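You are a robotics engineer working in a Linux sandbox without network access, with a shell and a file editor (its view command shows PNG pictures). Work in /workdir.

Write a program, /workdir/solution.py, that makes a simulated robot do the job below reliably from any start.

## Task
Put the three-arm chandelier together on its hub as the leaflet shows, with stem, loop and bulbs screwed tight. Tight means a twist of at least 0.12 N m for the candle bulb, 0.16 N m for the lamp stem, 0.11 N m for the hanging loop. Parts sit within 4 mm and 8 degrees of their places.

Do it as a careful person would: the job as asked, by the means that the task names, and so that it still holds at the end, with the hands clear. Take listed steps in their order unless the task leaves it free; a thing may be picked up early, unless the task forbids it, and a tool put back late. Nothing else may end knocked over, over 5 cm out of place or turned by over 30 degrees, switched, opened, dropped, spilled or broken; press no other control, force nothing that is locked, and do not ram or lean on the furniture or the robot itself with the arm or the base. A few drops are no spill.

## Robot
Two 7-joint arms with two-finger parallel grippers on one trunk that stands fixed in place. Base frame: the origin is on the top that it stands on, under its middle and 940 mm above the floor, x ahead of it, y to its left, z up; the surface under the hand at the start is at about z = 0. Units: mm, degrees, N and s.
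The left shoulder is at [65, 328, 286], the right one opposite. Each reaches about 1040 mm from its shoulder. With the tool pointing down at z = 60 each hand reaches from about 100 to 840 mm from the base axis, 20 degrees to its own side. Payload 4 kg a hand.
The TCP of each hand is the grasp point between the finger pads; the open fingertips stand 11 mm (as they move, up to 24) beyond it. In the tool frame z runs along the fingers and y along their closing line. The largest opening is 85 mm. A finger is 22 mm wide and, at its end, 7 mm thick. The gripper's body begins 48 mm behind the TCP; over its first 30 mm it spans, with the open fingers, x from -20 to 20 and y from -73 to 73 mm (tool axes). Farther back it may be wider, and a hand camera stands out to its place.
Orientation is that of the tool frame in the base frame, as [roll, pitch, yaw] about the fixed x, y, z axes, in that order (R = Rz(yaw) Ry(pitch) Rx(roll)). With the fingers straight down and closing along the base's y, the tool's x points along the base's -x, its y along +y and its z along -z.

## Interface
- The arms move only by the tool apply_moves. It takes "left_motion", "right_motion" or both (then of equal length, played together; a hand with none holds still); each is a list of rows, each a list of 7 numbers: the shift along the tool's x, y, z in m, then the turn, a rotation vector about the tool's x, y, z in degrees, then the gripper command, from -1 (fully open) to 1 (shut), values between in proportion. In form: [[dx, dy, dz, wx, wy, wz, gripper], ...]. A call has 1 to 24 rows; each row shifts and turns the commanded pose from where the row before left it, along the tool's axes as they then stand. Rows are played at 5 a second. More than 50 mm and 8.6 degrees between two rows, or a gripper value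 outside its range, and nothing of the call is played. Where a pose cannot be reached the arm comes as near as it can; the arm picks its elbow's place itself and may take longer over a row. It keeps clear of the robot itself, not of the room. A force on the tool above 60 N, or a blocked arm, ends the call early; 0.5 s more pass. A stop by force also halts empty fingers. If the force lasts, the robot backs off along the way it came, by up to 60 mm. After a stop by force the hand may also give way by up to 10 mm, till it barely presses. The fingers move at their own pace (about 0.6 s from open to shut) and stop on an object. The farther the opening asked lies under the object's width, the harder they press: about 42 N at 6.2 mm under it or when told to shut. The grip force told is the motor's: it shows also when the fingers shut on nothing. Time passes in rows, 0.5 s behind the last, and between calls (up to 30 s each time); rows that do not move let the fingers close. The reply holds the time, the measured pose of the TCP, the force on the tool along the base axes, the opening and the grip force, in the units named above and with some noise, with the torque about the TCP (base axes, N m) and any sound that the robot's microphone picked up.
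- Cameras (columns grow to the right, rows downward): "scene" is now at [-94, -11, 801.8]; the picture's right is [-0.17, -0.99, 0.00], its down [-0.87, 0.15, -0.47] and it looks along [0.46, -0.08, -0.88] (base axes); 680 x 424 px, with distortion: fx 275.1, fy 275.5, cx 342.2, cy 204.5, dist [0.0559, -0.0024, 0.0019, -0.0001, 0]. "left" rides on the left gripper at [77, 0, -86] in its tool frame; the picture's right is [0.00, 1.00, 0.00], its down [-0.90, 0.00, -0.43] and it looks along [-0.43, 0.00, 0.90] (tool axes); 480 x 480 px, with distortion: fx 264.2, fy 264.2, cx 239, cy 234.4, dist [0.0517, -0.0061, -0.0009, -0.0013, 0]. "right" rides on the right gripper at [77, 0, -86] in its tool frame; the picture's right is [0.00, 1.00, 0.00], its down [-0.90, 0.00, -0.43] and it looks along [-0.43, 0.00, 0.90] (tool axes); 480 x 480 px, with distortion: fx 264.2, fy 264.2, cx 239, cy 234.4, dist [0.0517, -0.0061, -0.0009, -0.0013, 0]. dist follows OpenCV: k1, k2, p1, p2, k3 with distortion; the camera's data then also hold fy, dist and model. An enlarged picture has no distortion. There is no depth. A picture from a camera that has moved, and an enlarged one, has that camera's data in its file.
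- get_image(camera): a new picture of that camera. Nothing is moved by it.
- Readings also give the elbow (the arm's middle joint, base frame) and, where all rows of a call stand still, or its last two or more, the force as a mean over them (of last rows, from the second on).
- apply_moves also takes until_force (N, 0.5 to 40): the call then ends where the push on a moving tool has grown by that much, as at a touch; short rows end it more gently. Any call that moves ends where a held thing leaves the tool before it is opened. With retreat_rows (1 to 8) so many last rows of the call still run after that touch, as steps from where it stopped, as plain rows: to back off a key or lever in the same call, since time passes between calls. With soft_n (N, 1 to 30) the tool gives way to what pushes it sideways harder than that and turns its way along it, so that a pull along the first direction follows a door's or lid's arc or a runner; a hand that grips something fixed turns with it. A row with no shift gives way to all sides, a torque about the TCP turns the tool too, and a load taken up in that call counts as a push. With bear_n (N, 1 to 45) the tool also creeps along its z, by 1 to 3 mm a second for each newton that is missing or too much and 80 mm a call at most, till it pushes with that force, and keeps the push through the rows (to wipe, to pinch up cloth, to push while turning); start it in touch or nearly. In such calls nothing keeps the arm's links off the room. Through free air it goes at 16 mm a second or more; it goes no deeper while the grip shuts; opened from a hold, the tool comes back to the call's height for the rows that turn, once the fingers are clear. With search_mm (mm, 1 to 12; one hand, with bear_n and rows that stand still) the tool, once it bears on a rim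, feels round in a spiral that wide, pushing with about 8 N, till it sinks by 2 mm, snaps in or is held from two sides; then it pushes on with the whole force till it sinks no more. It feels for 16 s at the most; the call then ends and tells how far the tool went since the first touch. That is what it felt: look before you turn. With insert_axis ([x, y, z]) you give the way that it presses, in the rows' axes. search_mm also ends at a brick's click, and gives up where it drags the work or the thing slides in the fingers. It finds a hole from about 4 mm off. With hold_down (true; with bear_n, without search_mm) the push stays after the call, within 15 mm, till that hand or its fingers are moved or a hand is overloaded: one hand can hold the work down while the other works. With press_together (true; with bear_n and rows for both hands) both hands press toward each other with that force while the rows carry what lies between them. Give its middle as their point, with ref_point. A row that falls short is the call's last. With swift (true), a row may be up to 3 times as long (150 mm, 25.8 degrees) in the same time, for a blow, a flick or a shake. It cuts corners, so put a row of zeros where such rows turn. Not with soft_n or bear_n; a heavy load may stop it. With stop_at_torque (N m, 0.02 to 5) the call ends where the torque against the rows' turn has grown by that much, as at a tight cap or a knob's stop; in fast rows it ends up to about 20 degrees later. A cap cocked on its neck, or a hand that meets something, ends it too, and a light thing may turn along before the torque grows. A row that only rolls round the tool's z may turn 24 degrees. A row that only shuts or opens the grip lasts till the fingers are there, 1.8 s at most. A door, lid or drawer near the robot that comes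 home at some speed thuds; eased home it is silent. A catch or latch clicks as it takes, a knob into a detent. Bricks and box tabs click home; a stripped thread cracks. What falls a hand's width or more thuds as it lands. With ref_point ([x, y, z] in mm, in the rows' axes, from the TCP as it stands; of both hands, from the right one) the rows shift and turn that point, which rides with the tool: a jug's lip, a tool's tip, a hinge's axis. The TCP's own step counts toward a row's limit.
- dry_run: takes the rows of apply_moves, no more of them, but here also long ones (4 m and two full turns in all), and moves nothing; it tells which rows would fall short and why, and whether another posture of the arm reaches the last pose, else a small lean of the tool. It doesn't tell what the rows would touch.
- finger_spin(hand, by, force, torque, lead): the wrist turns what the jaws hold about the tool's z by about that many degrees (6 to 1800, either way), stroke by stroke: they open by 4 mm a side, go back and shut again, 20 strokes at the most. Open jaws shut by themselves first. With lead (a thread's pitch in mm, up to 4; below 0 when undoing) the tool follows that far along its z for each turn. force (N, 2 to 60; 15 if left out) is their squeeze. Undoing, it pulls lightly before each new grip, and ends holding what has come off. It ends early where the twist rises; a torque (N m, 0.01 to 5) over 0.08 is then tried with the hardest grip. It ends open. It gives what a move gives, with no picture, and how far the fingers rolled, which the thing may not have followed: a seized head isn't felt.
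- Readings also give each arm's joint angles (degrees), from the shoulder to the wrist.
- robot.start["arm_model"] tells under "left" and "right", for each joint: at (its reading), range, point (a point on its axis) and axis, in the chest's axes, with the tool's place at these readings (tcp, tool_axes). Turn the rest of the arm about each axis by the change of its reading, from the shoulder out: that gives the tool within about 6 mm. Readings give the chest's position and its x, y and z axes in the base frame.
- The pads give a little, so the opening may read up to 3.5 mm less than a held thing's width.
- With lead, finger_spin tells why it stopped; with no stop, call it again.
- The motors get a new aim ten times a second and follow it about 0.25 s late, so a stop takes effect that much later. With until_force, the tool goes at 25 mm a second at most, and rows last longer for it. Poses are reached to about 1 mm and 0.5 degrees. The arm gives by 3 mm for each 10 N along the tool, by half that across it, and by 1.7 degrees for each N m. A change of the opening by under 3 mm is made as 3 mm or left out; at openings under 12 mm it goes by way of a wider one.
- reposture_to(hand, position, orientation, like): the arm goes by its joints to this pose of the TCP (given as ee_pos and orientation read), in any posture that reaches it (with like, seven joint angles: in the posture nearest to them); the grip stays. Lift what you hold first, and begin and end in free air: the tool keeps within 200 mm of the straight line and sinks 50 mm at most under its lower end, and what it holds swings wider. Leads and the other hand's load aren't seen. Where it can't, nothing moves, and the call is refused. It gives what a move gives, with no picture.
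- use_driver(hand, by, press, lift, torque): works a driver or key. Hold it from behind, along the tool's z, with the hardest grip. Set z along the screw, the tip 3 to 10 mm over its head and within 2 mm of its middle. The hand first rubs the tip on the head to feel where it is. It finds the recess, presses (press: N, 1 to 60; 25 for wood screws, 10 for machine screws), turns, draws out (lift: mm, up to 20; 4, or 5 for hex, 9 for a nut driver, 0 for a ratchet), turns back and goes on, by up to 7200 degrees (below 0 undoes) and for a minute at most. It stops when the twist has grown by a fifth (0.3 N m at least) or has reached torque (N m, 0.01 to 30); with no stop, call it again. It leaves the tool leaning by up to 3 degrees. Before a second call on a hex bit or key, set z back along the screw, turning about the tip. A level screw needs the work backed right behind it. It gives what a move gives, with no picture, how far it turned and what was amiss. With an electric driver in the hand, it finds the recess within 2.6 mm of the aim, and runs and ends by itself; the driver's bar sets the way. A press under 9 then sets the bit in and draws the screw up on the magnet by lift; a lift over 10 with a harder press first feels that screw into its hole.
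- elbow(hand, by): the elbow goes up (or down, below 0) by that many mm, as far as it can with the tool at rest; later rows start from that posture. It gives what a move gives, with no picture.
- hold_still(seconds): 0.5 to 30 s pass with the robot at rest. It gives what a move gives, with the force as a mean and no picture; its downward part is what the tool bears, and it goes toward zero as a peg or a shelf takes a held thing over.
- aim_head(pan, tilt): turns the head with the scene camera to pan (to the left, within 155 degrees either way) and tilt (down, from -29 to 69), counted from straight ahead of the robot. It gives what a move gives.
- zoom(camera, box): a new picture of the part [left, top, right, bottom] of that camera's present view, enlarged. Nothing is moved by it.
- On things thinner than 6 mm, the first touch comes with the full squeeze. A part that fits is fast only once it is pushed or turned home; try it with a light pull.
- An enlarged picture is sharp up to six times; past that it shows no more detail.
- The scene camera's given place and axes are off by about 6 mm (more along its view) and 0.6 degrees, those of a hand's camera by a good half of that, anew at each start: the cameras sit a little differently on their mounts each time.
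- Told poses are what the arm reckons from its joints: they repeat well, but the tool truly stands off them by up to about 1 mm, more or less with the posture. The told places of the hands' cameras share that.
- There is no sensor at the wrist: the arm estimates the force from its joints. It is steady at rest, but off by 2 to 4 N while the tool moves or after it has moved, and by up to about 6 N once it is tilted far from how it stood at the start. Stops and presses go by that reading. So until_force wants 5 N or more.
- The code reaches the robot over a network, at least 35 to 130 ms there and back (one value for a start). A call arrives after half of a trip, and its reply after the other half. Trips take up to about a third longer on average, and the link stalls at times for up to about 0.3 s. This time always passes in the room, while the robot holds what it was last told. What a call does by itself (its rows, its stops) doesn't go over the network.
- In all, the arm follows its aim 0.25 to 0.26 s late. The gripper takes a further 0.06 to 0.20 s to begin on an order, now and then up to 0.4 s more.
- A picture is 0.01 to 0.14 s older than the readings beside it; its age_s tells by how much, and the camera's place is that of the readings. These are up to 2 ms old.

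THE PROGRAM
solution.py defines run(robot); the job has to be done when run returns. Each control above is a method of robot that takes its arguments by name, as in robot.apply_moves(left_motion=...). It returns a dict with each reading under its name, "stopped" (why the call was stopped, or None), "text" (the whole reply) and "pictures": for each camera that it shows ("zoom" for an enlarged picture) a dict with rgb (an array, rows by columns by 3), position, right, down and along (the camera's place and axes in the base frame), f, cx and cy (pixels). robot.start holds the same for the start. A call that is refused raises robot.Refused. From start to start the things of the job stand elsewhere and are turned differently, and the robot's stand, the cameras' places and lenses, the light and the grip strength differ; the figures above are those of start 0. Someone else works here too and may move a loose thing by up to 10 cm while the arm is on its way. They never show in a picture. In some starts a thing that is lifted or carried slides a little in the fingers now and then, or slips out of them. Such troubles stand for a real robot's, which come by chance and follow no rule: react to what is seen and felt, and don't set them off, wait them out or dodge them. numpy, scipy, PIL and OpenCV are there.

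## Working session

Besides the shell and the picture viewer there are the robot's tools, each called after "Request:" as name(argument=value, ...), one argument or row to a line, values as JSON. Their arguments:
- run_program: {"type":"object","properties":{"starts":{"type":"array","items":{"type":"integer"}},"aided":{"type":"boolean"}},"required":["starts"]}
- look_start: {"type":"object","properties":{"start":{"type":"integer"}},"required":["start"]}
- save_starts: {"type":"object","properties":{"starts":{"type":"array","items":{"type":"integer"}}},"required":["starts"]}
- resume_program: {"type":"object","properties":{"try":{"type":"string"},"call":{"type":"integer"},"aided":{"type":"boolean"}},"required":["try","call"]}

Start 0 reads:
clock: 0.0
left_ee_pos: [427.3, 335.4, 382.2]
left_orientation: [-180.0, 0.0, 180.0]
left_force: [0.0, 0.0, 0.0]
left_torque: [0.0, 0.0, 0.0]
left_gripper_width: 85.2
left_grip_force: 0.1
left_joint angles: [116.6, -22.0, 93.3, 86.5, 22.0, 92.0, 157.7]
left_elbow: [138.9, 460.0, 678.1]
right_ee_pos: [367.6, -81.9, 376.6]
right_orientation: [-179.8, 0.0, -179.9]
right_force: [0.0, 0.0, 0.0]
right_torque: [0.0, 0.0, 0.0]
right_gripper_width: 85.2
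right_grip_force: 0.1
right_joint angles: [25.6, 12.1, -17.0, 80.6, 3.6, 87.9, 137.7]
right_elbow: [140.1, -298.2, 698.1]
chest position: [-0.2, 0.1, 285.8]
chest axes: [[1.0, -0.0004, 0.0], [0.0004, 1.0, 0.0], [0.0, 0.0, 1.0]]
head pan, tilt: [-9.5, 62.1]
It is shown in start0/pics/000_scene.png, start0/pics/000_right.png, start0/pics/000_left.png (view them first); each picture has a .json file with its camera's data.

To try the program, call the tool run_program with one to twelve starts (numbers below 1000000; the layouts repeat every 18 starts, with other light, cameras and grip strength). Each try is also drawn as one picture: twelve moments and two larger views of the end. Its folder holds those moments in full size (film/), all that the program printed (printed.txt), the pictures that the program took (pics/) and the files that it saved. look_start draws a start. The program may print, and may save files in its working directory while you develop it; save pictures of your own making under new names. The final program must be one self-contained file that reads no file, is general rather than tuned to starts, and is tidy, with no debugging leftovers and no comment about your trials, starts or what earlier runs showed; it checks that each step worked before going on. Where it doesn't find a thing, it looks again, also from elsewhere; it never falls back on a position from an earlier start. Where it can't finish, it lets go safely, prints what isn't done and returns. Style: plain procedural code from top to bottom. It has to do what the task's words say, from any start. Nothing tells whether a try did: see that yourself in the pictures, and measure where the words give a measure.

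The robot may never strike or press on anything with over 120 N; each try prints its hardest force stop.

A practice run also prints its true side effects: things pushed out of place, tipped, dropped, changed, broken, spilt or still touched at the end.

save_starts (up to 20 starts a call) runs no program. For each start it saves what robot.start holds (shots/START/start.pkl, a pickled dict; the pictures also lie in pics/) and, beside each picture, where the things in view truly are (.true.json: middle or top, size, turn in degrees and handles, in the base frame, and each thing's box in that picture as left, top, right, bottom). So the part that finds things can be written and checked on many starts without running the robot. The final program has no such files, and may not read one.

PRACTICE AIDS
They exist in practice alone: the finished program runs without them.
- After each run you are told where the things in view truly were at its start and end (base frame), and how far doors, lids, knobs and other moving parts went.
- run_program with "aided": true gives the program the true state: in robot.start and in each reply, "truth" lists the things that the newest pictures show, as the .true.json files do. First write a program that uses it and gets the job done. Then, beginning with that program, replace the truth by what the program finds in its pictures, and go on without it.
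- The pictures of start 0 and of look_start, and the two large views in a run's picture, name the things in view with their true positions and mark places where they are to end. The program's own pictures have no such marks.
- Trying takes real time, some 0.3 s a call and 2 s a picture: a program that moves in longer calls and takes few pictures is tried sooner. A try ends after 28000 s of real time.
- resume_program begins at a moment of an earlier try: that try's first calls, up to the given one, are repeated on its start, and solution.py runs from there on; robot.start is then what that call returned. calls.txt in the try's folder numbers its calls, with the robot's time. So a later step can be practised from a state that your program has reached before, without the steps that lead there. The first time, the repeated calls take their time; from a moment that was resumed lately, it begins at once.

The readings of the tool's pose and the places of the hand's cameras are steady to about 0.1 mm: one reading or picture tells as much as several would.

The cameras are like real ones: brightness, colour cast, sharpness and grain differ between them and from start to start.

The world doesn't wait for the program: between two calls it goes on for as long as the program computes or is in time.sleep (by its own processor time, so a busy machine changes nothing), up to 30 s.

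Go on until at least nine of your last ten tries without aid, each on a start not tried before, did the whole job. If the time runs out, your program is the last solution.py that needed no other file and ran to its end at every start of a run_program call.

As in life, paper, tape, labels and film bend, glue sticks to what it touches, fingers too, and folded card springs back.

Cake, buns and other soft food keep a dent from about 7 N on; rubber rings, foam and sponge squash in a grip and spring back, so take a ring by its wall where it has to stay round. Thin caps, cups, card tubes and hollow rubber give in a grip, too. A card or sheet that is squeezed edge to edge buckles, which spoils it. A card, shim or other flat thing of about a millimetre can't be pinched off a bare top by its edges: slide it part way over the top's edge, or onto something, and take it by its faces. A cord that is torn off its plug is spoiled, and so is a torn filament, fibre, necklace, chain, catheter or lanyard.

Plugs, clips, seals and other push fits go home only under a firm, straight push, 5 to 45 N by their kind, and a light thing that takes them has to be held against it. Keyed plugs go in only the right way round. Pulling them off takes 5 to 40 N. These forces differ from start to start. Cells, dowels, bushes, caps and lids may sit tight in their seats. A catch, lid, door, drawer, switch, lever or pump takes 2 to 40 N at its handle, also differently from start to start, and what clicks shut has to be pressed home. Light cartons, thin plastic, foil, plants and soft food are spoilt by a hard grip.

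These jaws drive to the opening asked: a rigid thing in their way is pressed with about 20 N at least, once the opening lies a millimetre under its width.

```bash
cd /workdir; ls -laR . | head -50; cat start0/pics/*.json; nproc; free -g; python3 -V
```

```text
.:
total 16
drwxr-xr-x  4 agent agent 4096 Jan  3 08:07 .
drwxr-xr-x 22 root  root  4096 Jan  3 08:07 ..
drwxr-xr-x  2 agent agent 4096 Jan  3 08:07 pics
drwxr-xr-x  3 agent agent 4096 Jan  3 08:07 start0

./pics:
total 8
drwxr-xr-x 2 agent agent 4096 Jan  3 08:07 .
drwxr-xr-x 4 agent agent 4096 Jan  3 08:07 ..

./start0:
total 12
drwxr-xr-x 3 agent agent 4096 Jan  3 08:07 .
drwxr-xr-x 4 agent agent 4096 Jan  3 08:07 ..
drwxr-xr-x 2 agent agent 4096 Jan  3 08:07 pics

./start0/pics:
total 1036
drwxr-xr-x 2 agent agent   4096 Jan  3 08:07 .
drwxr-xr-x 3 agent agent   4096 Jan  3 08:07 ..
-rw-r--r-- 1 agent agent    272 Jan  1  1970 000_left.json
-rw-r--r-- 1 agent agent 306116 Jan  1  1970 000_left.png
-rw-r--r-- 1 agent agent    274 Jan  1  1970 000_right.json
-rw-r--r-- 1 agent agent 298168 Jan  1  1970 000_right.png
-rw-r--r-- 1 agent agent    274 Jan  1  1970 000_scene.json
-rw-r--r-- 1 agent agent 431905 Jan  1  1970 000_scene.png
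{"position": [350.8, 336.0, 469.1], "right": [0.0005, 1.0, 0.0008], "down": [0.9025, -0.0008, 0.4308], "along": [0.4308, 0.0005, -0.9025], "f": 264.2, "cx": 239.0, "cy": 234.4, "fy": 264.2, "dist": [0.0517, -0.0061, -0.0009, -0.0013, 0], "model": "radial", "age_s": 0.023}{"position": [290.7, -81.2, 463.8], "right": [-0.0005, 1.0, -0.0019], "down": [0.9027, 0.0013, 0.4303], "along": [0.4303, -0.0016, -0.9027], "f": 264.2, "cx": 239.0, "cy": 234.4, "fy": 264.2, "dist": [0.0517, -0.0061, -0.0009, -0.0013, 0], "model": "radial", "age_s": 0.037}{"position": [-94.0, -11.0, 801.8], "right": [-0.1659, -0.9862, 0.0], "down": [-0.8712, 0.1465, -0.4685], "along": [0.462, -0.0777, -0.8835], "f": 275.1, "cx": 342.2, "cy": 204.5, "fy": 275.5, "dist": [0.0559, -0.0024, 0.0019, -0.0001, 0], "model": "radial", "age_s": 0.046}2
               total        used        free      shared  buff/cache   available
Mem:               3           0           3           0           0           3
Swap:              0           0           0
Python 3.13.15
```

View /workdir/start0/pics/000_scene.png

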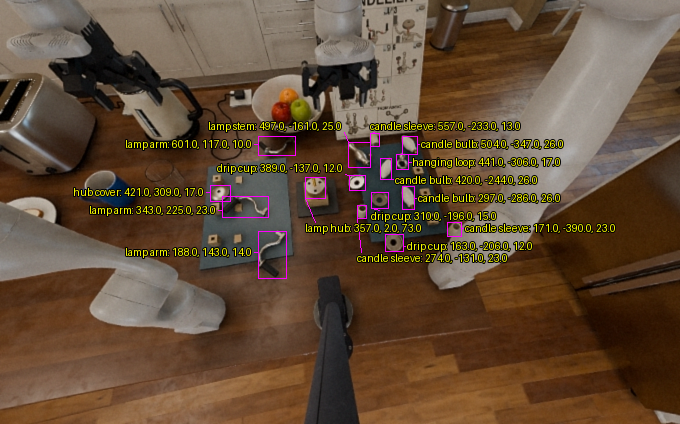

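View /workdir/start0/pics/000_right.png

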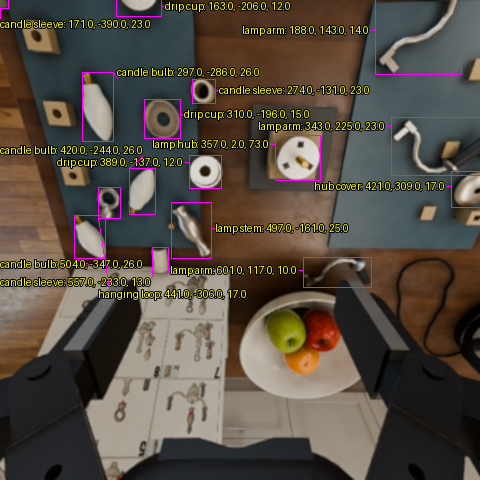

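View /workdir/start0/pics/000_left.png

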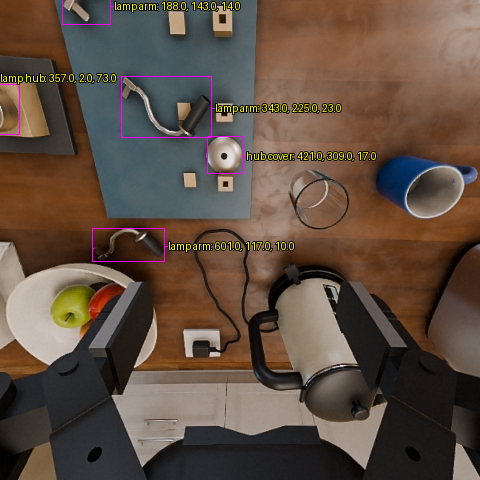

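```bash
cd /workdir; cat > solution.py <<'E'
from PIL import Image
def run(robot):
    print({k:v for k,v in robot.start.items() if k not in('pictures',)})
    r=robot.zoom(camera="scene",box=[320,0,440,150])
    print(r['text'])
    r=robot.aim_head(pan=-20,tilt=35)
    print(r['text'])
    r=robot.get_image(camera="scene")
    r=robot.zoom(camera="right",box=[40,250,240,450])
    r=robot.zoom(camera="right",box=[250,110,350,210])
E
```

```text
(no output)
```

Request:
run_program(
  starts=[0],
  aided=true,
)

```text
start 0: the program ran to its end; ended at 2 s after 5 calls; force stops 0; side effects: none; picture: runs/001_start0/film.png
truly, at the start (base frame, mm): lamp arm middle [188.0, 143.0, 14.0], turned 137.0 degrees; drip cup middle [163.0, -206.0, 12.0], turned 111.0 degrees; candle sleeve middle [171.0, -390.0, 23.0], turned -168.0 degrees; lamp arm middle [343.0, 225.0, 23.0], turned 49.0 degrees; drip cup middle [310.0, -196.0, 15.0], turned -92.0 degrees; candle sleeve middle [274.0, -131.0, 23.0], turned 148.0 degrees; lamp arm middle [601.0, 117.0, 10.0], turned 123.0 degrees; drip cup middle [389.0, -137.0, 12.0], turned 137.0 degrees; candle sleeve middle [557.0, -233.0, 13.0], turned -92.0 degrees; hub cover middle [421.0, 309.0, 17.0], turned -9.0 degrees; candle bulb middle [420.0, -244.0, 26.0], turned -120.0 degrees; candle bulb middle [297.0, -286.0, 26.0], turned 93.0 degrees; candle bulb middle [504.0, -347.0, 26.0], turned -72.0 degrees; lamp stem middle [497.0, -161.0, 25.0], turned 115.0 degrees; hanging loop middle [441.0, -306.0, 17.0], turned -101.0 degrees; lamp hub middle [357.0, 2.0, 73.0], turned -92.0 degrees
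truly, at the end (base frame, mm): lamp arm middle [188.0, 143.0, 14.0], turned 137.0 degrees; drip cup middle [163.0, -206.0, 12.0], turned 111.0 degrees; candle sleeve middle [171.0, -390.0, 23.0], turned -168.0 degrees; lamp arm middle [343.0, 225.0, 23.0], turned 49.0 degrees; drip cup middle [310.0, -196.0, 15.0], turned -92.0 degrees; candle sleeve middle [274.0, -131.0, 23.0], turned 148.0 degrees; lamp arm middle [601.0, 117.0, 10.0], turned 123.0 degrees; drip cup middle [389.0, -137.0, 12.0], turned 137.0 degrees; candle sleeve middle [557.0, -233.0, 13.0], turned -92.0 degrees; hub cover middle [421.0, 309.0, 17.0], turned -9.0 degrees; candle bulb middle [420.0, -244.0, 26.0], turned -120.0 degrees; candle bulb middle [297.0, -286.0, 26.0], turned 93.0 degrees; candle bulb middle [504.0, -347.0, 26.0], turned -72.0 degrees; lamp stem middle [497.0, -161.0, 25.0], turned 115.0 degrees; hanging loop middle [441.0, -306.0, 17.0], turned -101.0 degrees; lamp hub middle [357.0, 2.0, 73.0], turned -92.0 degrees
hanging loop', 'centre': [441.0, -306.0, 17.0], 'size': [40.0, 24.0, 53.0], 'yaw': -101.0, 'tilt': 101, 'foot_top_z': [-2.0, 35.0]}, {'name': 'lamp hub', 'centre': [357.0, 2.0, 73.0], 'size': [58.0, 58.0, 98.0], 'yaw': -92.0, 'tilt': 0, 'foot_top_z': [24.0, 122.0]}], 'arm_model': {'left': {'at': [116.59, -21.99, 93.32, 86.5, 21.99, 91.98, 157.74], 'range': [[-175.0, 175.0], [-126.0, 126.0], [-175.0, 175.0], [2.0, 145.0], [-175.0, 175.0], [-117.0, 117.0], [-175.0, 175.0]], 'point': [[60.0, 330.0, -128.3], [64.8, 327.6, 0.0], [105.8, 395.2, 195.1], [138.7, 460.2, 392.6], [329.3, 376.0, 402.3], [427.2, 335.8, 406.0], [427.2, 335.7, 238.5]], 'axis': [[0.0, 0.0, -1.0], [0.8942, -0.4477, 0.0], [0.1676, 0.3348, 0.9273], [0.3627, 0.8537, -0.3738], [0.9253, -0.3777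, 0.035], [0.378, 0.9258, 0.0004], [0.0005, 0.0002, -1.0]], 'slides': [False, False, False, False, False, False, False], 'tcp': [427.3, 335.7, 96.5], 'tool_axes': [[-1.0, -0.0009, -0.0005], [-0.0009, 1.0, 0.0002], [0.0005, 0.0002, -1.0]]}, 'right': {'at': [25.62, 12.08, -17.01, 80.61, 3.65, 87.92, 137.67], 'range': [[-175.0, 175.0], [-126.0, 126.0], [-175.0, 175.0], [2.0, 145.0], [-175.0, 175.0], [-117.0, 117.0], [-175.0, 175.0]], 'point': [[60.0, -330.0, -128.3], [62.3, -334.8, 0.0], [104.8, -321.6, 205.8], [140.2, -297.8, 411.9], [289.7, -152.6, 404.3], [367.7, -81.1, 400.3], [367.7, -81.4, 232.9]], 'axis': [[0.0, 0.0, 1.0], [-0.4324, 0.9017, 0.0], [-0.1887, -0.0905, -0.9779], [-0.6715, 0.7385, 0.0612], [-0.7378, -0.674, 0.038], [-0.6745, 0.7383, -0.0024], [-0.0004, 0.0028, 1.0]], 'slides': [False, False, False, False, False, False, False], 'tcp': [367.8, -81.8, 90.8], 'tool_axes': [[-1.0, -0.0015, -0.0004], [-0.0015, 1.0, -0.0028], [0.0004, -0.0028, -1.0]]}}}
2.92 times; it has an f, cx and cy of its own
clock: 1.4
left_ee_pos: [427.2, 335.6, 382.2]
left_orientation: [-180.0, 0.0, -179.9]
left_force: [0.3, -0.2, 0.3]
left_torque: [0.04, 0.04, 0.0]
left_gripper_width: 85.2
left_grip_force: 0.1
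left_joint angles: [116.6, -22.0, 93.3, 86.5, 22.0, 92.0, 157.7]
left_elbow: [138.9, 460.0, 678.1]
right_ee_pos: [367.7, -81.7, 376.6]
right_orientation: [-179.8, 0.0, -179.9]
right_force: [-0.2, 0.0, -0.2]
right_torque: [-0.03, -0.02, 0.01]
right_gripper_width: 85.2
right_grip_force: 0.2
right_joint angles: [25.6, 12.1, -17.0, 80.6, 3.6, 87.9, 137.7]
right_elbow: [140.1, -298.2, 698.1]
chest position: [-0.2, 0.1, 285.8]
chest axes: [[1.0, 0.0, 0.0], [0.0, 1.0, 0.0], [0.0, 0.0, 1.0]]
head pan, tilt: [-20.0, 35.0]
```

Request:
save_starts(
  starts=[0,1,2,3,4,5,6,7],
)

```text
shots/0: start.pkl, pics/000_scene.true.json, pics/000_right.true.json, pics/000_left.true.json
shots/1: start.pkl, pics/000_scene.true.json, pics/000_right.true.json, pics/000_left.true.json
shots/2: start.pkl, pics/000_scene.true.json, pics/000_right.true.json, pics/000_left.true.json
shots/3: start.pkl, pics/000_scene.true.json, pics/000_right.true.json, pics/000_left.true.json
shots/4: start.pkl, pics/000_scene.true.json, pics/000_right.true.json, pics/000_left.true.json
shots/5: start.pkl, pics/000_scene.true.json, pics/000_right.true.json, pics/000_left.true.json
shots/6: start.pkl, pics/000_scene.true.json, pics/000_right.true.json, pics/000_left.true.json
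shots/7: start.pkl, pics/000_scene.true.json, pics/000_right.true.json, pics/000_left.true.json
```

```bash
cd /workdir; ls -R runs/001_start0; cat runs/001_start0/calls.txt; cat runs/001_start0/printed.txt | head -c 7000; echo; cat shots/0/pics/000_scene.true.json
```

```text
runs/001_start0:
calls.txt
film
film.png
pics
printed.txt
solution.py

runs/001_start0/film:
00_0s.png
01_0s.png
02_0s.png
03_1s.png
04_1s.png
05_1s.png
06_1s.png
07_1s.png
08_1s.png
09_2s.png
10_2s.png
11_2s.png

runs/001_start0/pics:
000_left.json
000_left.png
000_right.json
000_right.png
000_scene.json
000_scene.png
001_zoom.json
001_zoom.png
003_scene.json
003_scene.png
004_zoom.json
004_zoom.png
005_zoom.json
005_zoom.png
1 0.0 s zoom
2 1.4 s aim_head
3 1.4 s get_image
4 1.5 s zoom
5 1.6 s zoom
{'stopped': None, 'text': 'clock: 0.0\nleft_ee_pos: [427.3, 335.4, 382.2]\nleft_orientation: [-180.0, 0.0, 180.0]\nleft_force: [0.0, 0.0, 0.0]\nleft_torque: [0.0, 0.0, 0.0]\nleft_gripper_width: 85.2\nleft_grip_force: 0.1\nleft_joint angles: [116.6, -22.0, 93.3, 86.5, 22.0, 92.0, 157.7]\nleft_elbow: [138.9, 460.0, 678.1]\nright_ee_pos: [367.6, -81.9, 376.6]\nright_orientation: [-179.8, 0.0, -179.9]\nright_force: [0.0, 0.0, 0.0]\nright_torque: [0.0, 0.0, 0.0]\nright_gripper_width: 85.2\nright_grip_force: 0.1\nright_joint angles: [25.6, 12.1, -17.0, 80.6, 3.6, 87.9, 137.7]\nright_elbow: [140.1, -298.2, 698.1]\nchest position: [-0.2, 0.1, 285.8]\nchest axes: [[1.0, -0.0004, 0.0], [0.0004, 1.0, 0.0], [0.0, 0.0, 1.0]]\nhead pan, tilt: [-9.5, 62.1]', 'clock': 0.0, 'left_ee_pos': [427.3, 335.4, 382.2], 'left_orientation': [-180.0, 0.0, 180.0], 'left_force': [0.0, 0.0, 0.0], 'left_torque': [0.0, 0.0, 0.0], 'left_gripper_width': 85.2, 'left_grip_force': 0.1, 'left_joint angles': [116.6, -22.0, 93.3, 86.5, 22.0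, 92.0, 157.7], 'left_elbow': [138.9, 460.0, 678.1], 'right_ee_pos': [367.6, -81.9, 376.6], 'right_orientation': [-179.8, 0.0, -179.9], 'right_force': [0.0, 0.0, 0.0], 'right_torque': [0.0, 0.0, 0.0], 'right_gripper_width': 85.2, 'right_grip_force': 0.1, 'right_joint angles': [25.6, 12.1, -17.0, 80.6, 3.6, 87.9, 137.7], 'right_elbow': [140.1, -298.2, 698.1], 'chest position': [-0.2, 0.1, 285.8], 'chest axes': [[1.0, -0.0004, 0.0], [0.0004, 1.0, 0.0], [0.0, 0.0, 1.0]], 'head pan, tilt': [-9.5, 62.1], 'truth': [{'name': 'lamp arm', 'centre': [188.0, 143.0, 14.0], 'size': [120.0, 30.0, 86.0], 'yaw': 137.0, 'tilt': 96, 'foot_top_z': [-6.0, 34.0]}, {'name': 'drip cup', 'centre': [163.0, -206.0, 12.0], 'size': [52.0, 52.0, 13.0], 'yaw': 111.0, 'tilt': 15, 'foot_top_z': [-3.0, 28.0]}, {'name': 'candle sleeve', 'centre': [171.0, -390.0, 23.0], 'size': [27.0, 27.0, 46.0], 'yaw': -168.0, 'tilt': 0, 'foot_top_z': [0.0, 46.0]}, {'name': 'lamp arm', 'centre': [343.0, 225.0, 23.0], 'size': [120.0, 30.0, 86.0], 'yaw': 49.0, 'tilt': 80, 'foot_top_z': [-3.0, 50.0]}, {'name': 'drip cup', 'centre': [310.0, -196.0, 15.0], 'size': [52.0, 52.0, 13.0], 'yaw': -92.0, 'tilt': 0, 'foot_top_z': [9.0, 22.0]}, {'name': 'candle sleeve', 'centre': [274.0, -131.0, 23.0], 'size': [27.0, 27.0, 46.0], 'yaw': 148.0, 'tilt': 0, 'foot_top_z': [0.0, 46.0]}, {'name': 'lamp arm', 'centre': [601.0, 117.0, 10.0], 'size': [120.0, 30.0, 86.0], 'yaw': 123.0, 'tilt': 96, 'foot_top_z': [-14.0, 34.0]}, {'name': 'drip cup', 'centre': [389.0, -137.0, 12.0], 'size': [52.0, 52.0, 13.0], 'yaw': 137.0, 'tilt': 15, 'foot_top_z': [-4.0, 28.0]}, {'name': 'candle sleeve', 'centre': [557.0, -233.0, 13.0], 'size': [27.0, 27.0, 46.0], 'yaw': -92.0, 'tilt': 90, 'foot_top_z': [-4.0, 29.0]}, {'name': 'hub cover', 'centre': [421.0, 309.0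, 17.0], 'size': [58.0, 58.0, 16.0], 'yaw': -9.0, 'tilt': 0, 'foot_top_z': [9.0, 25.0]}, {'name': 'candle bulb', 'centre': [420.0, -244.0, 26.0], 'size': [35.0, 35.0, 86.0], 'yaw': -120.0, 'tilt': 90, 'foot_top_z': [3.0, 50.0]}, {'name': 'candle bulb', 'centre': [297.0, -286.0, 26.0], 'size': [35.0, 35.0, 86.0], 'yaw': 93.0, 'tilt': 90, 'foot_top_z': [9.0, 44.0]}, {'name': 'candle bulb', 'centre': [504.0, -347.0, 26.0], 'size': [35.0, 35.0, 86.0], 'yaw': -72.0, 'tilt': 90, 'foot_top_z': [2.0, 51.0]}, {'name': 'lamp stem', 'centre': [497.0, -161.0, 25.0], 'size': [32.0, 32.0, 112.0], 'yaw': 115.0, 'tilt': 90, 'foot_top_z': [8.0, 41.0]}, {'name': 'hanging loop', 'centre': [441.0, -306.0, 17.0], 'size': [40.0, 24.0, 53.0], 'yaw': -101.0, 'tilt': 101, 'foot_top_z': [-2.0, 35.0]}, {'name': 'lamp hub', 'centre': [357.0, 2.0, 73.0], 'size': [58.0, 58.0, 98.0], 'yaw': -92.0, 'tilt': 0, 'foot_top_z': [24.0, 122.0]}], 'arm_model': {'left': {'at': [116.59, -21.99, 93.32, 86.5, 21.99, 91.98, 157.74], 'range': [[-175.0, 175.0], [-126.0, 126.0], [-175.0, 175.0], [2.0, 145.0], [-175.0, 175.0], [-117.0, 117.0], [-175.0, 175.0]], 'point': [[60.0, 330.0, -128.3], [64.8, 327.6, 0.0], [105.8, 395.2, 195.1], [138.7, 460.2, 392.6], [329.3, 376.0, 402.3], [427.2, 335.8, 406.0], [427.2, 335.7, 238.5]], 'axis': [[0.0, 0.0, -1.0], [0.8942, -0.4477, 0.0], [0.1676, 0.3348, 0.9273], [0.3627, 0.8537, -0.3738], [0.9253, -0.3777, 0.035], [0.378, 0.9258, 0.0004], [0.0005, 0.0002, -1.0]], 'slides': [False, False, False, False, False, False, False], 'tcp': [427.3, 335.7, 96.5], 'tool_axes': [[-1.0, -0.0009, -0.0005], [-0.0009, 1.0, 0.0002], [0.0005, 0.0002, -1.0]]}, 'right': {'at': [25.62, 12.08, -17.01, 80.61, 3.65, 87.92, 137.67], 'range': [[-175.0, 175.0], [-126.0, 126.0], [-175.0, 175.0], [2.0, 145.0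], [-175.0, 175.0], [-117.0, 117.0], [-175.0, 175.0]], 'point': [[60.0, -330.0, -128.3], [62.3, -334.8, 0.0], [104.8, -321.6, 205.8], [140.2, -297.8, 411.9], [289.7, -152.6, 404.3], [367.7, -81.1, 400.3], [367.7, -81.4, 232.9]], 'axis': [[0.0, 0.0, 1.0], [-0.4324, 0.9017, 0.0], [-0.1887, -0.0905, -0.9779], [-0.6715, 0.7385, 0.0612], [-0.7378, -0.674, 0.038], [-0.6745, 0.7383, -0.0024], [-0.0004, 0.0028, 1.0]], 'slides': [False, False, False, False, False, False, False], 'tcp': [367.8, -81.8, 90.8], 'tool_axes': [[-1.0, -0.0015, -0.0004], [-0.0015, 1.0, -0.0028], [0.0004, -0.0028, -1.0]]}}}
2.92 times; it has an f, cx and cy of its own
clock: 1.4
left_ee_pos: [427.2, 335.6, 382.2]
left_orientation: [-180.0, 0.0, -179.9]
left_force: [0.3, -0.2, 0.3]
left_torque: [0.04, 0.04, 0.0]
left_gripper_width: 85.2
left_grip_force: 0.1
left_joint angles: [116.6, -22.0, 93.3, 86.5, 22.0, 92.0, 157.7]
left_elbow: [138.9, 460.0, 678.1]
right_ee_pos: [367.7, -81.7, 376.6]
right_orientation: [-179.8, 0.0, -179.9]
right_force: [-0.2, 0.0, -0.2]
right_torque: [-0.03, -0.02, 0.01]
right_gripper_width: 85.2
right_grip_force: 0.2
right_joint angles: [25.6, 12.1, -17.0, 80.6, 3.6, 87.9, 137.7]
right_elbow: [140.1, -298.2, 698.1]
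chest position: [-0.2, 0.1, 285.8]
chest axes: [[1.0, 0.0, 0.0], [0.0, 1.0, 0.0], [0.0, 0.0, 1.0]]
head pan, tilt: [-20.0, 35.0]

{"time_s": 0.0, "things": [{"name": "lamp arm", "centre": [188.0, 143.0, 14.0], "size": [120.0, 30.0, 86.0], "yaw": 137.0, "tilt": 96, "foot_top_z": [-6.0, 34.0], "box": [258, 231, 286, 278]}, {"name": "drip cup", "centre": [163.0, -206.0, 12.0], "size": [52.0, 52.0, 13.0], "yaw": 111.0, "tilt": 15, "foot_top_z": [-3.0, 28.0], "box": [385, 234, 403, 251]}, {"name": "candle sleeve", "centre": [171.0, -390.0, 23.0], "size": [27.0, 27.0, 46.0], "yaw": -168.0, "tilt": 0, "foot_top_z": [0.0, 46.0], "box": [447, 222, 461, 236]}, {"name": "lamp arm", "centre": [343.0, 225.0, 23.0], "size": [120.0, 30.0, 86.0], "yaw": 49.0, "tilt": 80, "foot_top_z": [-3.0, 50.0], "box": [222, 196, 268, 217]}, {"name": "drip cup", "centre": [310.0, -196.0, 15.0], "size": [52.0, 52.0, 13.0], "yaw": -92.0, "tilt": 0, "foot_top_z": [9.0, 22.0], "box": [371, 192, 388, 208]}, {"name": "candle sleeve", "centre": [274.0, -131.0, 23.0], "size": [27.0, 27.0, 46.0], "yaw": 148.0, "tilt": 0, "foot_top_z": [0.0, 46.0], "box": [357, 205, 366, 218]}, {"name": "lamp arm", "centre": [601.0, 117.0, 10.0], "size": [120.0, 30.0, 86.0], "yaw": 123.0, "tilt": 96, "foot_top_z": [-14.0, 34.0], "box": [258, 136, 295, 155]}, {"name": "drip cup", "centre": [389.0, -137.0, 12.0], "size": [52.0, 52.0, 13.0], "yaw": 137.0, "tilt": 15, "foot_top_z": [-4.0, 28.0], "box": [349, 175, 365, 190]}, {"name": "candle sleeve", "centre": [557.0, -233.0, 13.0], "size": [27.0, 27.0, 46.0], "yaw": -92.0, "tilt": 90, "foot_top_z": [-4.0, 29.0], "box": [370, 133, 379, 146]}, {"name": "hub cover", "centre": [421.0, 309.0, 17.0], "size": [58.0, 58.0, 16.0], "yaw": -9.0, "tilt": 0, "foot_top_z": [9.0, 25.0], "box":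 [210, 185, 230, 201]}, {"name": "candle bulb", "centre": [420.0, -244.0, 26.0], "size": [35.0, 35.0, 86.0], "yaw": -120.0, "tilt": 90, "foot_top_z": [3.0, 50.0], "box": [380, 158, 391, 179]}, {"name": "candle bulb", "centre": [297.0, -286.0, 26.0], "size": [35.0, 35.0, 86.0], "yaw": 93.0, "tilt": 90, "foot_top_z": [9.0, 44.0], "box": [402, 186, 414, 209]}, {"name": "candle bulb", "centre": [504.0, -347.0, 26.0], "size": [35.0, 35.0, 86.0], "yaw": -72.0, "tilt": 90, "foot_top_z": [2.0, 51.0], "box": [402, 136, 417, 154]}, {"name": "lamp stem", "centre": [497.0, -161.0, 25.0], "size": [32.0, 32.0, 112.0], "yaw": 115.0, "tilt": 90, "foot_top_z": [8.0, 41.0], "box": [348, 142, 370, 167]}, {"name": "hanging loop", "centre": [441.0, -306.0, 17.0], "size": [40.0, 24.0, 53.0], "yaw": -101.0, "tilt": 101, "foot_top_z": [-2.0, 35.0], "box": [396, 154, 408, 169]}, {"name": "lamp hub", "centre": [357.0, 2.0, 73.0], "size": [58.0, 58.0, 98.0], "yaw": -92.0, "tilt": 0, "foot_top_z": [24.0, 122.0], "box": [305, 177, 325, 198]}]}
```

View /workdir/runs/001_start0/film.png

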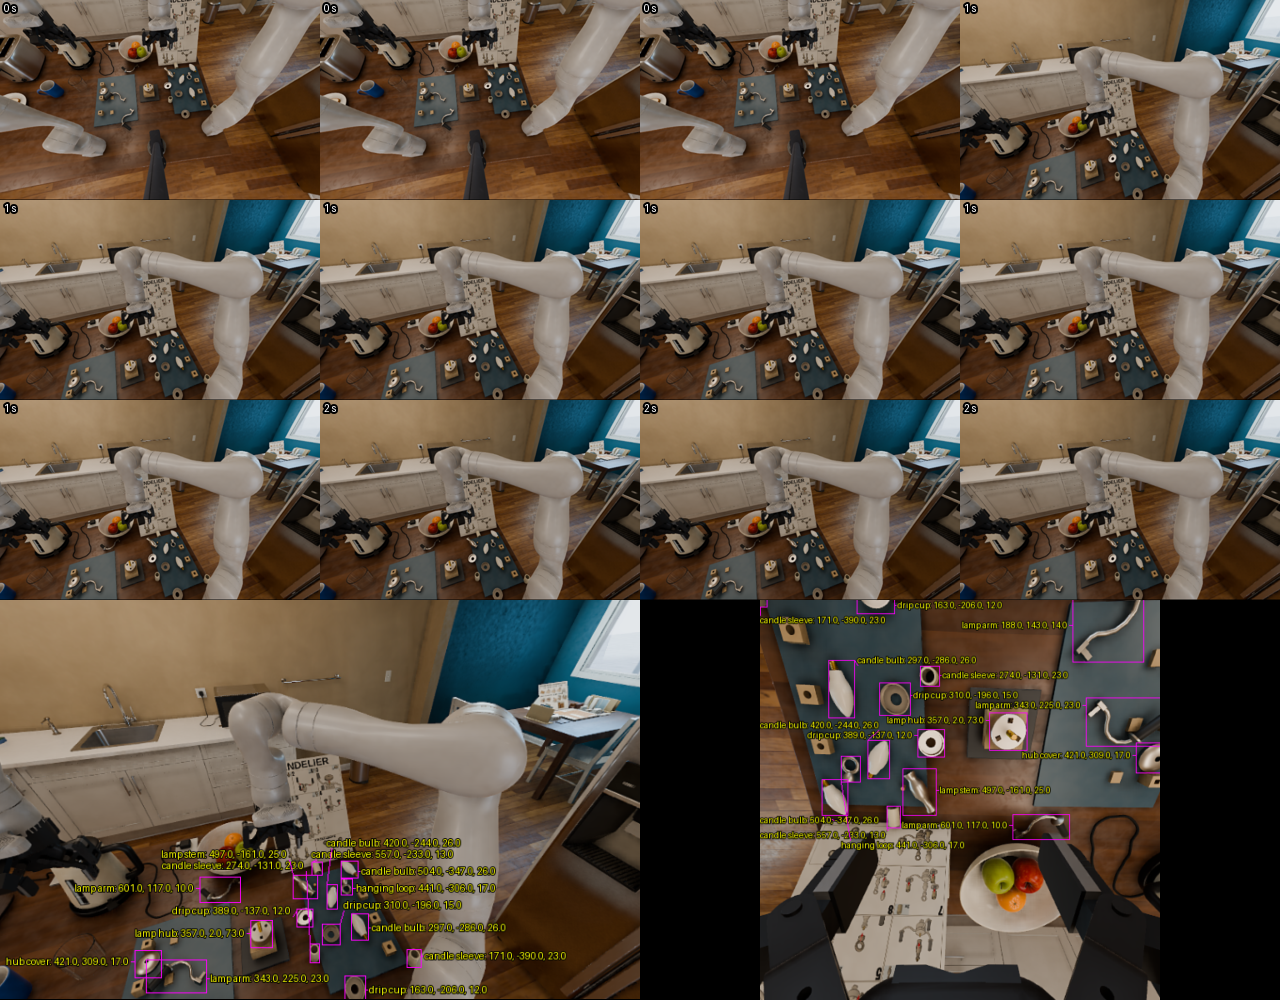

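```bash
cd /workdir; cat > mont.py <<'E'
import sys
from PIL import Image, ImageDraw
def mont(files,out,cols=3,scale=1.0,label=True):
    ims=[Image.open(f).convert('RGB') for f in files]
    ims=[i.resize((int(i.width*scale),int(i.height*scale)),Image.LANCZOS) for i in ims]
    w=max(i.width for i in ims);h=max(i.height for i in ims)
    rows=(len(ims)+cols-1)//cols
    M=Image.new('RGB',(w*cols,h*rows))
    for k,i in enumerate(ims):
        if label: ImageDraw.Draw(i).text((2,2),files[k].split('/')[-1],fill=(255,255,0))
        M.paste(i,((k%cols)*w,(k//cols)*h))
    M.save(out)
if __name__=='__main__':
    mont(sys.argv[4:],sys.argv[1],int(sys.argv[2]),float(sys.argv[3]))
E
mkdir -p tmp; python3 - <<'E'
import pickle
from PIL import Image
ims=[]
for s in range(8):
    d=pickle.load(open(f'/workdir/shots/{s}/start.pkl','rb'))
    Image.fromarray(d['pictures']['scene']['rgb']).save(f'/workdir/tmp/s{s}.png')
    print(s,d['left_ee_pos'],d['right_ee_pos'],d['head pan, tilt'],d['chest position'],d['pictures']['scene']['position'],d['left_joint angles'],d['right_joint angles'])
print({k:v for k,v in d['pictures']['scene'].items() if k!='rgb'})
E
python3 mont.py tmp/m.png 2 1 tmp/s?.png; python3 -c "
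import cv2,scipy,numpy;print(cv2.__version__,scipy.__version__,numpy.__version__)"; pip list 2>/dev/null; which gcc g++ cc
```

```text
0 [427.3, 335.4, 382.2] [367.6, -81.9, 376.6] [-9.5, 62.1] [-0.2, 0.1, 285.8] [-94.  -11.  801.8] [116.6, -22.0, 93.3, 86.5, 22.0, 92.0, 157.7] [25.6, 12.1, -17.0, 80.6, 3.6, 87.9, 137.7]
1 [426.8, 171.0, 320.8] [503.2, -206.0, 296.8] [-23.6, 61.1] [-0.0, 0.0, 285.8] [-97.5 -27.4 803. ] [-11.3, 18.4, -47.2, 88.2, 13.6, 79.4, 142.9] [-17.2, 31.0, -55.2, 80.3, 25.3, 81.6, 142.3]
2 [363.9, 281.0, 387.5] [456.4, -53.1, 364.0] [-3.0, 62.4] [0.2, -0.0, 285.8] [-93.5  -3.4 801.5] [120.3, -36.0, 63.5, 94.1, 32.5, 101.7, 125.4] [27.1, 24.3, -13.0, 65.7, 5.2, 90.4, 141.1]
3 [305.7, 219.9, 400.8] [459.7, -16.7, 360.2] [5.1, 62.8] [0.0, 0.1, 285.7] [-94.2   5.8 801. ] [68.3, -9.2, 36.5, 96.0, 5.5, 91.5, 148.0] [38.5, 27.3, 1.1, 60.9, -0.5, 91.6, 142.4]
4 [380.0, 259.1, 316.8] [441.1, -129.7, 298.0] [3.8, 62.5] [0.1, 0.1, 285.8] [-93.7   4.4 801.3] [129.2, -42.9, 68.7, 103.0, 39.4, 94.4, 116.3] [1.5, 21.6, -37.6, 86.2, 13.4, 76.7, 139.8]
5 [433.6, 327.8, 354.2] [454.7, -66.8, 374.9] [15.5, 68.8] [0.1, -0.0, 285.7] [-104.1   15.6  794.6] [-53.4, 34.8, -93.9, 87.1, 34.9, 94.5, 141.7] [24.2, 23.3, -15.8, 65.5, 6.3, 92.0, 141.4]
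6 [411.8, 356.0, 336.9] [374.7, -32.8, 338.9] [18.4, 68.8] [0.1, -0.1, 285.7] [-104.9   18.4  794.5] [112.5, -35.4, 77.6, 96.4, 34.6, 91.8, 143.6] [39.0, 17.0, -5.9, 80.4, 1.8, 82.7, 135.1]
7 [468.7, 411.9, 356.0] [376.6, 11.2, 357.7] [10.9, 65.0] [-0.2, -0.0, 285.8] [-98.   12.  798.5] [11.5, 14.9, 31.3, 81.7, -7.8, 85.4, -160.4] [48.9, 20.9, 3.0, 71.2, -1.1, 87.8, 133.8]
{'position': array([-98. ,  12. , 798.5]), 'right': array([ 0.1889, -0.982 ,  0.    ]), 'down': array([-0.8901, -0.1712, -0.4223]), 'along': array([ 0.4147,  0.0798, -0.9064]), 'f': 292.7, 'cx': 342.2, 'cy': 204.5, 'fy': 293.2, 'dist': array([ 0.0559, -0.0024,  0.0019, -0.0001,  0.    ]), 'model': 'radial', 'age_s': 0.033}
4.12.0 1.16.1 2.3.5which: no gcc in (/usr/local/sbin:/usr/local/bin:/usr/sbin:/usr/bin:/sbin:/bin)
which: no g++ in (/usr/local/sbin:/usr/local/bin:/usr/sbin:/usr/bin:/sbin:/bin)
which: no cc in (/usr/local/sbin:/usr/local/bin:/usr/sbin:/usr/bin:/sbin:/bin)
```

View /workdir/tmp/m.png

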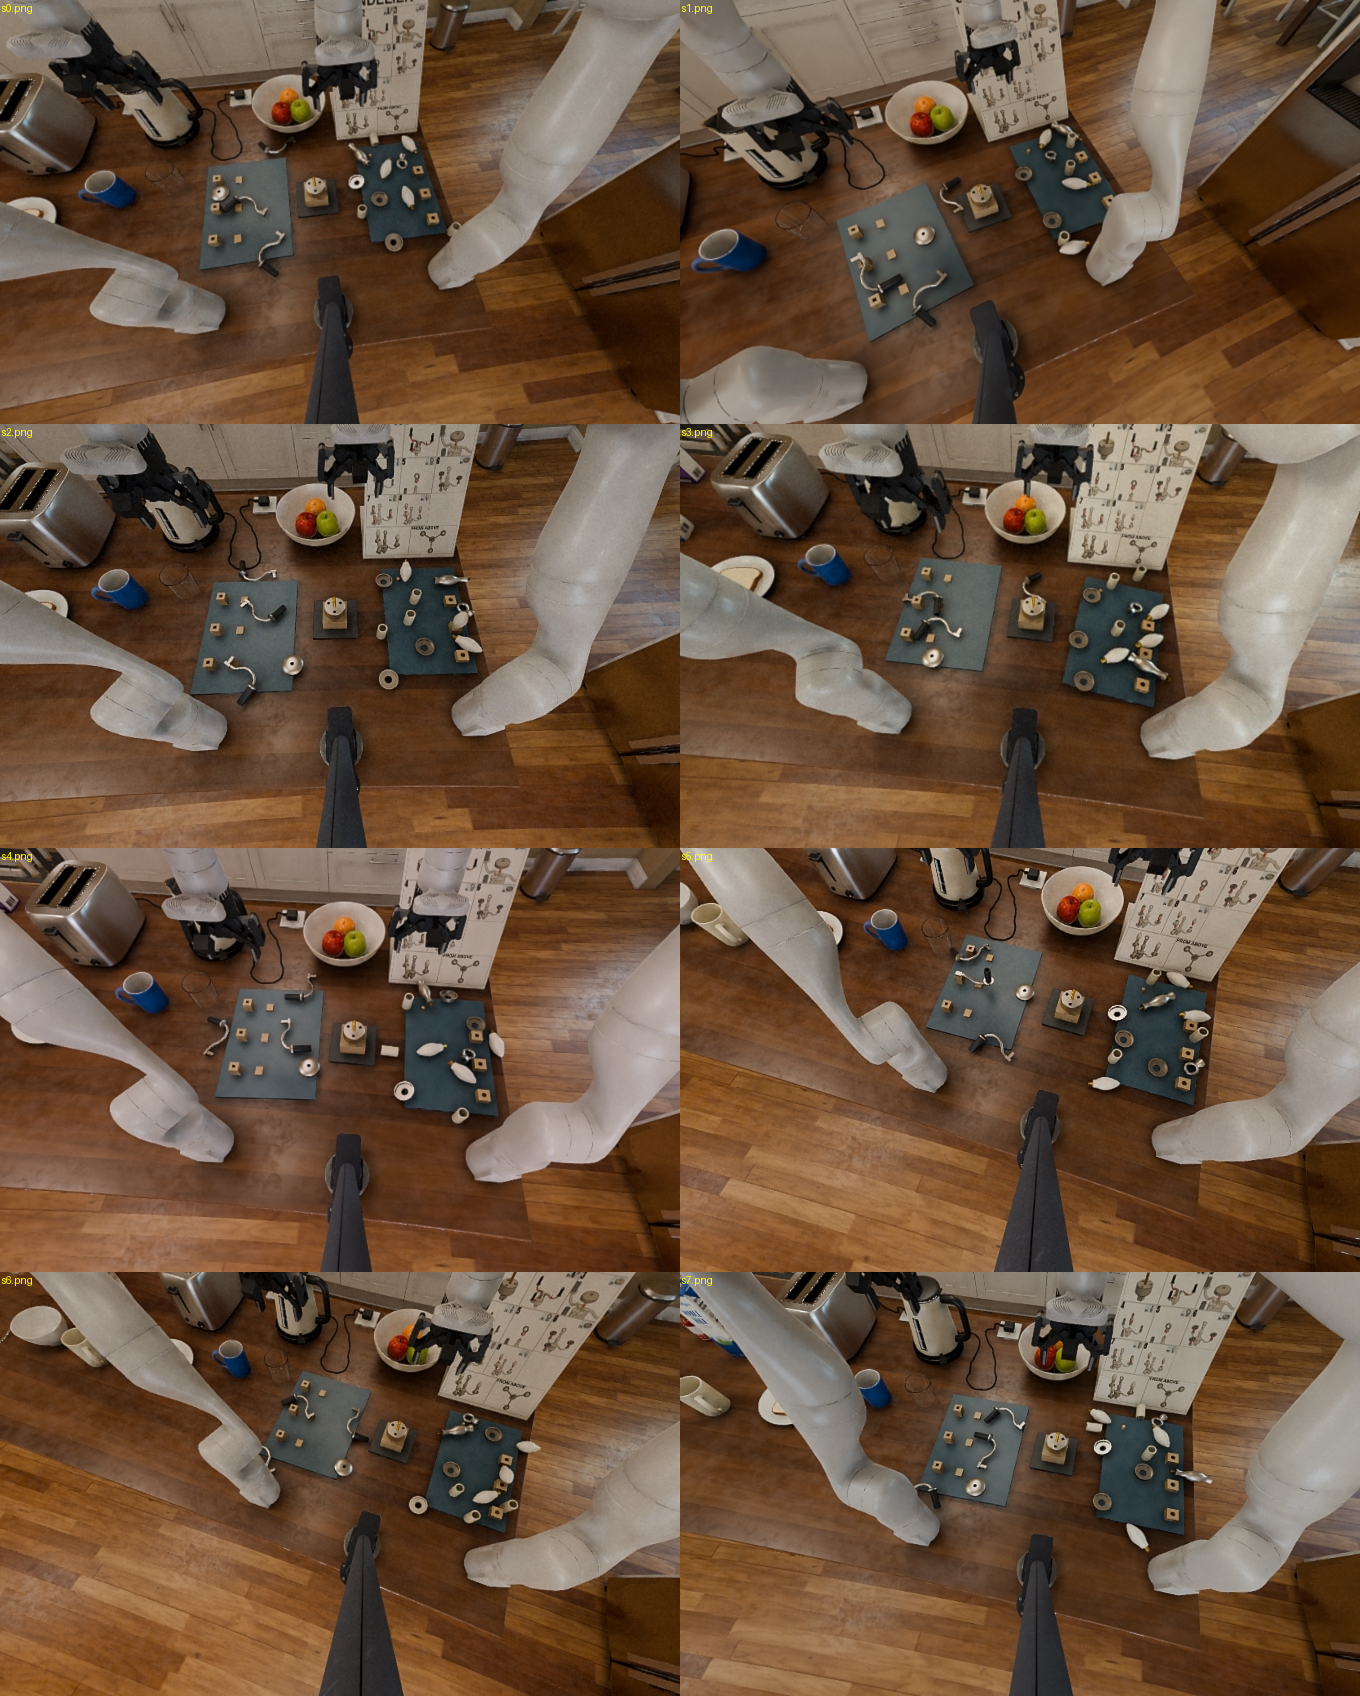

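```bash
cd /workdir; cat > base0.py <<'E'
import numpy as np, pickle
from scipy.spatial.transform import Rotation as Rot
S={}
def upd(r):
    if 'left_ee_pos' in r: S['r']=r
    return r
def pose(h):
    r=S['r']; return np.array(r[h+'_ee_pos'],float), Rot.from_euler('xyz',r[h+'_orientation'],degrees=True).as_matrix()
def rows_to(p0,R0,p1,R1,g,step=40,ang=8):
    rv=Rot.from_matrix(R0.T@R1).as_rotvec()
    n=max(1,int(np.ceil(max(np.linalg.norm(p1-p0)/step,np.degrees(np.linalg.norm(rv))/ang))))
    out=[]
    for i in range(n):
        R=R0@Rot.from_rotvec(rv*i/n).as_matrix()
        out.append([*(R.T@(p1-p0)/n/1000),*np.degrees(rv/n),g])
    return [[float(x) for x in r] for r in out]
def go(robot,h,p,R,g=-1,**k):
    p0,R0=pose(h)
    rows=rows_to(p0,R0,np.array(p,float),R,g)
    for i in range(0,len(rows),24):
        r=upd(robot.apply_moves(**{h+'_motion':rows[i:i+24]},**k))
    return r
DOWN=np.diag([-1.,1,-1])
def Rz(a): return Rot.from_euler('z',a,degrees=True).as_matrix()
def Ry(a): return Rot.from_euler('y',a,degrees=True).as_matrix()
def Rx(a): return Rot.from_euler('x',a,degrees=True).as_matrix()
E
cat base0.py > solution.py; cat >> solution.py <<'E'
def run(robot):
    upd(robot.start)
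    r=go(robot,'right',[330,-380,330],DOWN)
    print(r['text']); print(r['pictures'].keys())
    r=robot.aim_head(pan=-15,tilt=38)
    print(r['pictures'].keys())
    r=robot.get_image(camera="scene")
    print(r['text'])
    for y in (130,180,230):
        robot.zoom(camera="scene",box=[300,y,410,y+70])
    r=go(robot,'right',[357,2,170],DOWN)
    r=robot.get_image(camera="right")
    r=robot.zoom(camera="right",box=[160,140,320,300])
    print(r['text'],{k:v for k,v in r['pictures']['zoom'].items() if k!='rgb'},r['pictures']['zoom']['rgb'].shape)
    r=go(robot,'left',[343,225,100],DOWN)
    r=robot.get_image(camera="left")
    r=robot.zoom(camera="left",box=[120,100,360,340])
    r=go(robot,'right',[450,-240,120],DOWN)
    r=robot.get_image(camera="right")
    r=robot.zoom(camera="right",box=[60,140,260,340])
    r=robot.zoom(camera="right",box=[240,140,440,340])
    r=go(robot,'right',[300,-200,120],DOWN)
    r=robot.zoom(camera="right",box=[100,100,380,380])
E
```

```text
(no output)
```

Request:
run_program(
  starts=[0],
  aided=true,
)

```text
start 0: the program ran to its end; ended at 14 s after 18 calls; force stops 0; side effects: none; picture: runs/003_start0/film.png
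truly, at the start (base frame, mm): lamp arm middle [188.0, 143.0, 14.0], turned 137.0 degrees; drip cup middle [163.0, -206.0, 12.0], turned 111.0 degrees; candle sleeve middle [171.0, -390.0, 23.0], turned -168.0 degrees; lamp arm middle [343.0, 225.0, 23.0], turned 49.0 degrees; drip cup middle [310.0, -196.0, 15.0], turned -92.0 degrees; candle sleeve middle [274.0, -131.0, 23.0], turned 148.0 degrees; lamp arm middle [601.0, 117.0, 10.0], turned 123.0 degrees; drip cup middle [389.0, -137.0, 12.0], turned 137.0 degrees; candle sleeve middle [557.0, -233.0, 13.0], turned -92.0 degrees; hub cover middle [421.0, 309.0, 17.0], turned -9.0 degrees; candle bulb middle [420.0, -244.0, 26.0], turned -120.0 degrees; candle bulb middle [297.0, -286.0, 26.0], turned 93.0 degrees; candle bulb middle [504.0, -347.0, 26.0], turned -72.0 degrees; lamp stem middle [497.0, -161.0, 25.0], turned 115.0 degrees; hanging loop middle [441.0, -306.0, 17.0], turned -101.0 degrees; lamp hub middle [357.0, 2.0, 73.0], turned -92.0 degrees
truly, at the end (base frame, mm): lamp arm middle [188.0, 143.0, 14.0], turned 137.0 degrees; drip cup middle [163.0, -206.0, 12.0], turned 111.0 degrees; candle sleeve middle [171.0, -390.0, 23.0], turned -168.0 degrees; lamp arm middle [343.0, 225.0, 23.0], turned 49.0 degrees; drip cup middle [310.0, -196.0, 15.0], turned -92.0 degrees; candle sleeve middle [274.0, -131.0, 23.0], turned 148.0 degrees; lamp arm middle [601.0, 117.0, 10.0], turned 123.0 degrees; drip cup middle [389.0, -137.0, 12.0], turned 137.0 degrees; candle sleeve middle [557.0, -233.0, 13.0], turned -92.0 degrees; hub cover middle [421.0, 309.0, 17.0], turned -9.0 degrees; candle bulb middle [420.0, -244.0, 26.0], turned -120.0 degrees; candle bulb middle [297.0, -286.0, 26.0], turned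 93.0 degrees; candle bulb middle [504.0, -347.0, 26.0], turned -72.0 degrees; lamp stem middle [497.0, -161.0, 25.0], turned 115.0 degrees; hanging loop middle [441.0, -306.0, 17.0], turned -101.0 degrees; lamp arm board middle [357.0, 225.0, 20.0], turned -90.0 degrees
clock: 3.2
left_ee_pos: [427.3, 335.3, 382.2]
left_orientation: [-180.0, 0.0, 180.0]
left_force: [0.2, 0.0, 0.1]
left_torque: [-0.02, 0.02, -0.03]
left_gripper_width: 85.2
left_grip_force: 0.1
left_joint angles: [116.7, -22.0, 93.3, 86.5, 22.0, 92.0, 157.7]
left_elbow: [138.9, 460.0, 678.1]
right_ee_pos: [330.2, -380.2, 329.4]
right_orientation: [-179.9, -0.1, -179.9]
right_force: [0.9, -0.4, 0.2]
right_torque: [-0.12, 0.25, 0.19]
right_gripper_width: 85.2
right_grip_force: 0.1
right_joint angles: [60.5, -13.0, 58.6, 108.0, 11.3, 79.2, 175.4]
right_elbow: [23.1, -412.1, 697.0]
right joints allow a turn about the tool's z of: [360.0, -60.0]
chest position: [-0.2, 0.1, 285.8]
chest axes: [[1.0, 0.0, 0.0], [0.0, 1.0, 0.0], [0.0, 0.0, 1.0]]
head pan, tilt: [-9.5, 62.1]
dict_keys([])
dict_keys([])
taken
3.01 times; it has an f, cx and cy of its own {'position': array([280.6,   3.3, 258.4]), 'right': array([-2.0e-04,  1.0e+00,  1.5e-03]), 'down': array([ 9.019e-01, -5.000e-04,  4.320e-01]), 'along': array([ 0.432 ,  0.0015, -0.9019]), 'f': 796.5, 'cx': 236.7, 'cy': 282.5, 'age_s': 0.05} (480, 480, 3)
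```

```bash
cd /workdir; ls runs/003_start0/pics/*.png; P=runs/003_start0/pics; python3 mont.py tmp/m.png 2 1 $P/003_scene.png $P/00[456]_zoom.png;  python3 mont.py tmp/m2.png 3 1 $P/00[89]*.png $P/01*.png
```

```text
runs/003_start0/pics/000_left.png
runs/003_start0/pics/000_right.png
runs/003_start0/pics/000_scene.png
runs/003_start0/pics/003_scene.png
runs/003_start0/pics/004_zoom.png
runs/003_start0/pics/005_zoom.png
runs/003_start0/pics/006_zoom.png
runs/003_start0/pics/008_right.png
runs/003_start0/pics/009_zoom.png
runs/003_start0/pics/012_left.png
runs/003_start0/pics/013_zoom.png
runs/003_start0/pics/015_right.png
runs/003_start0/pics/016_zoom.png
runs/003_start0/pics/017_zoom.png
runs/003_start0/pics/019_zoom.png
```

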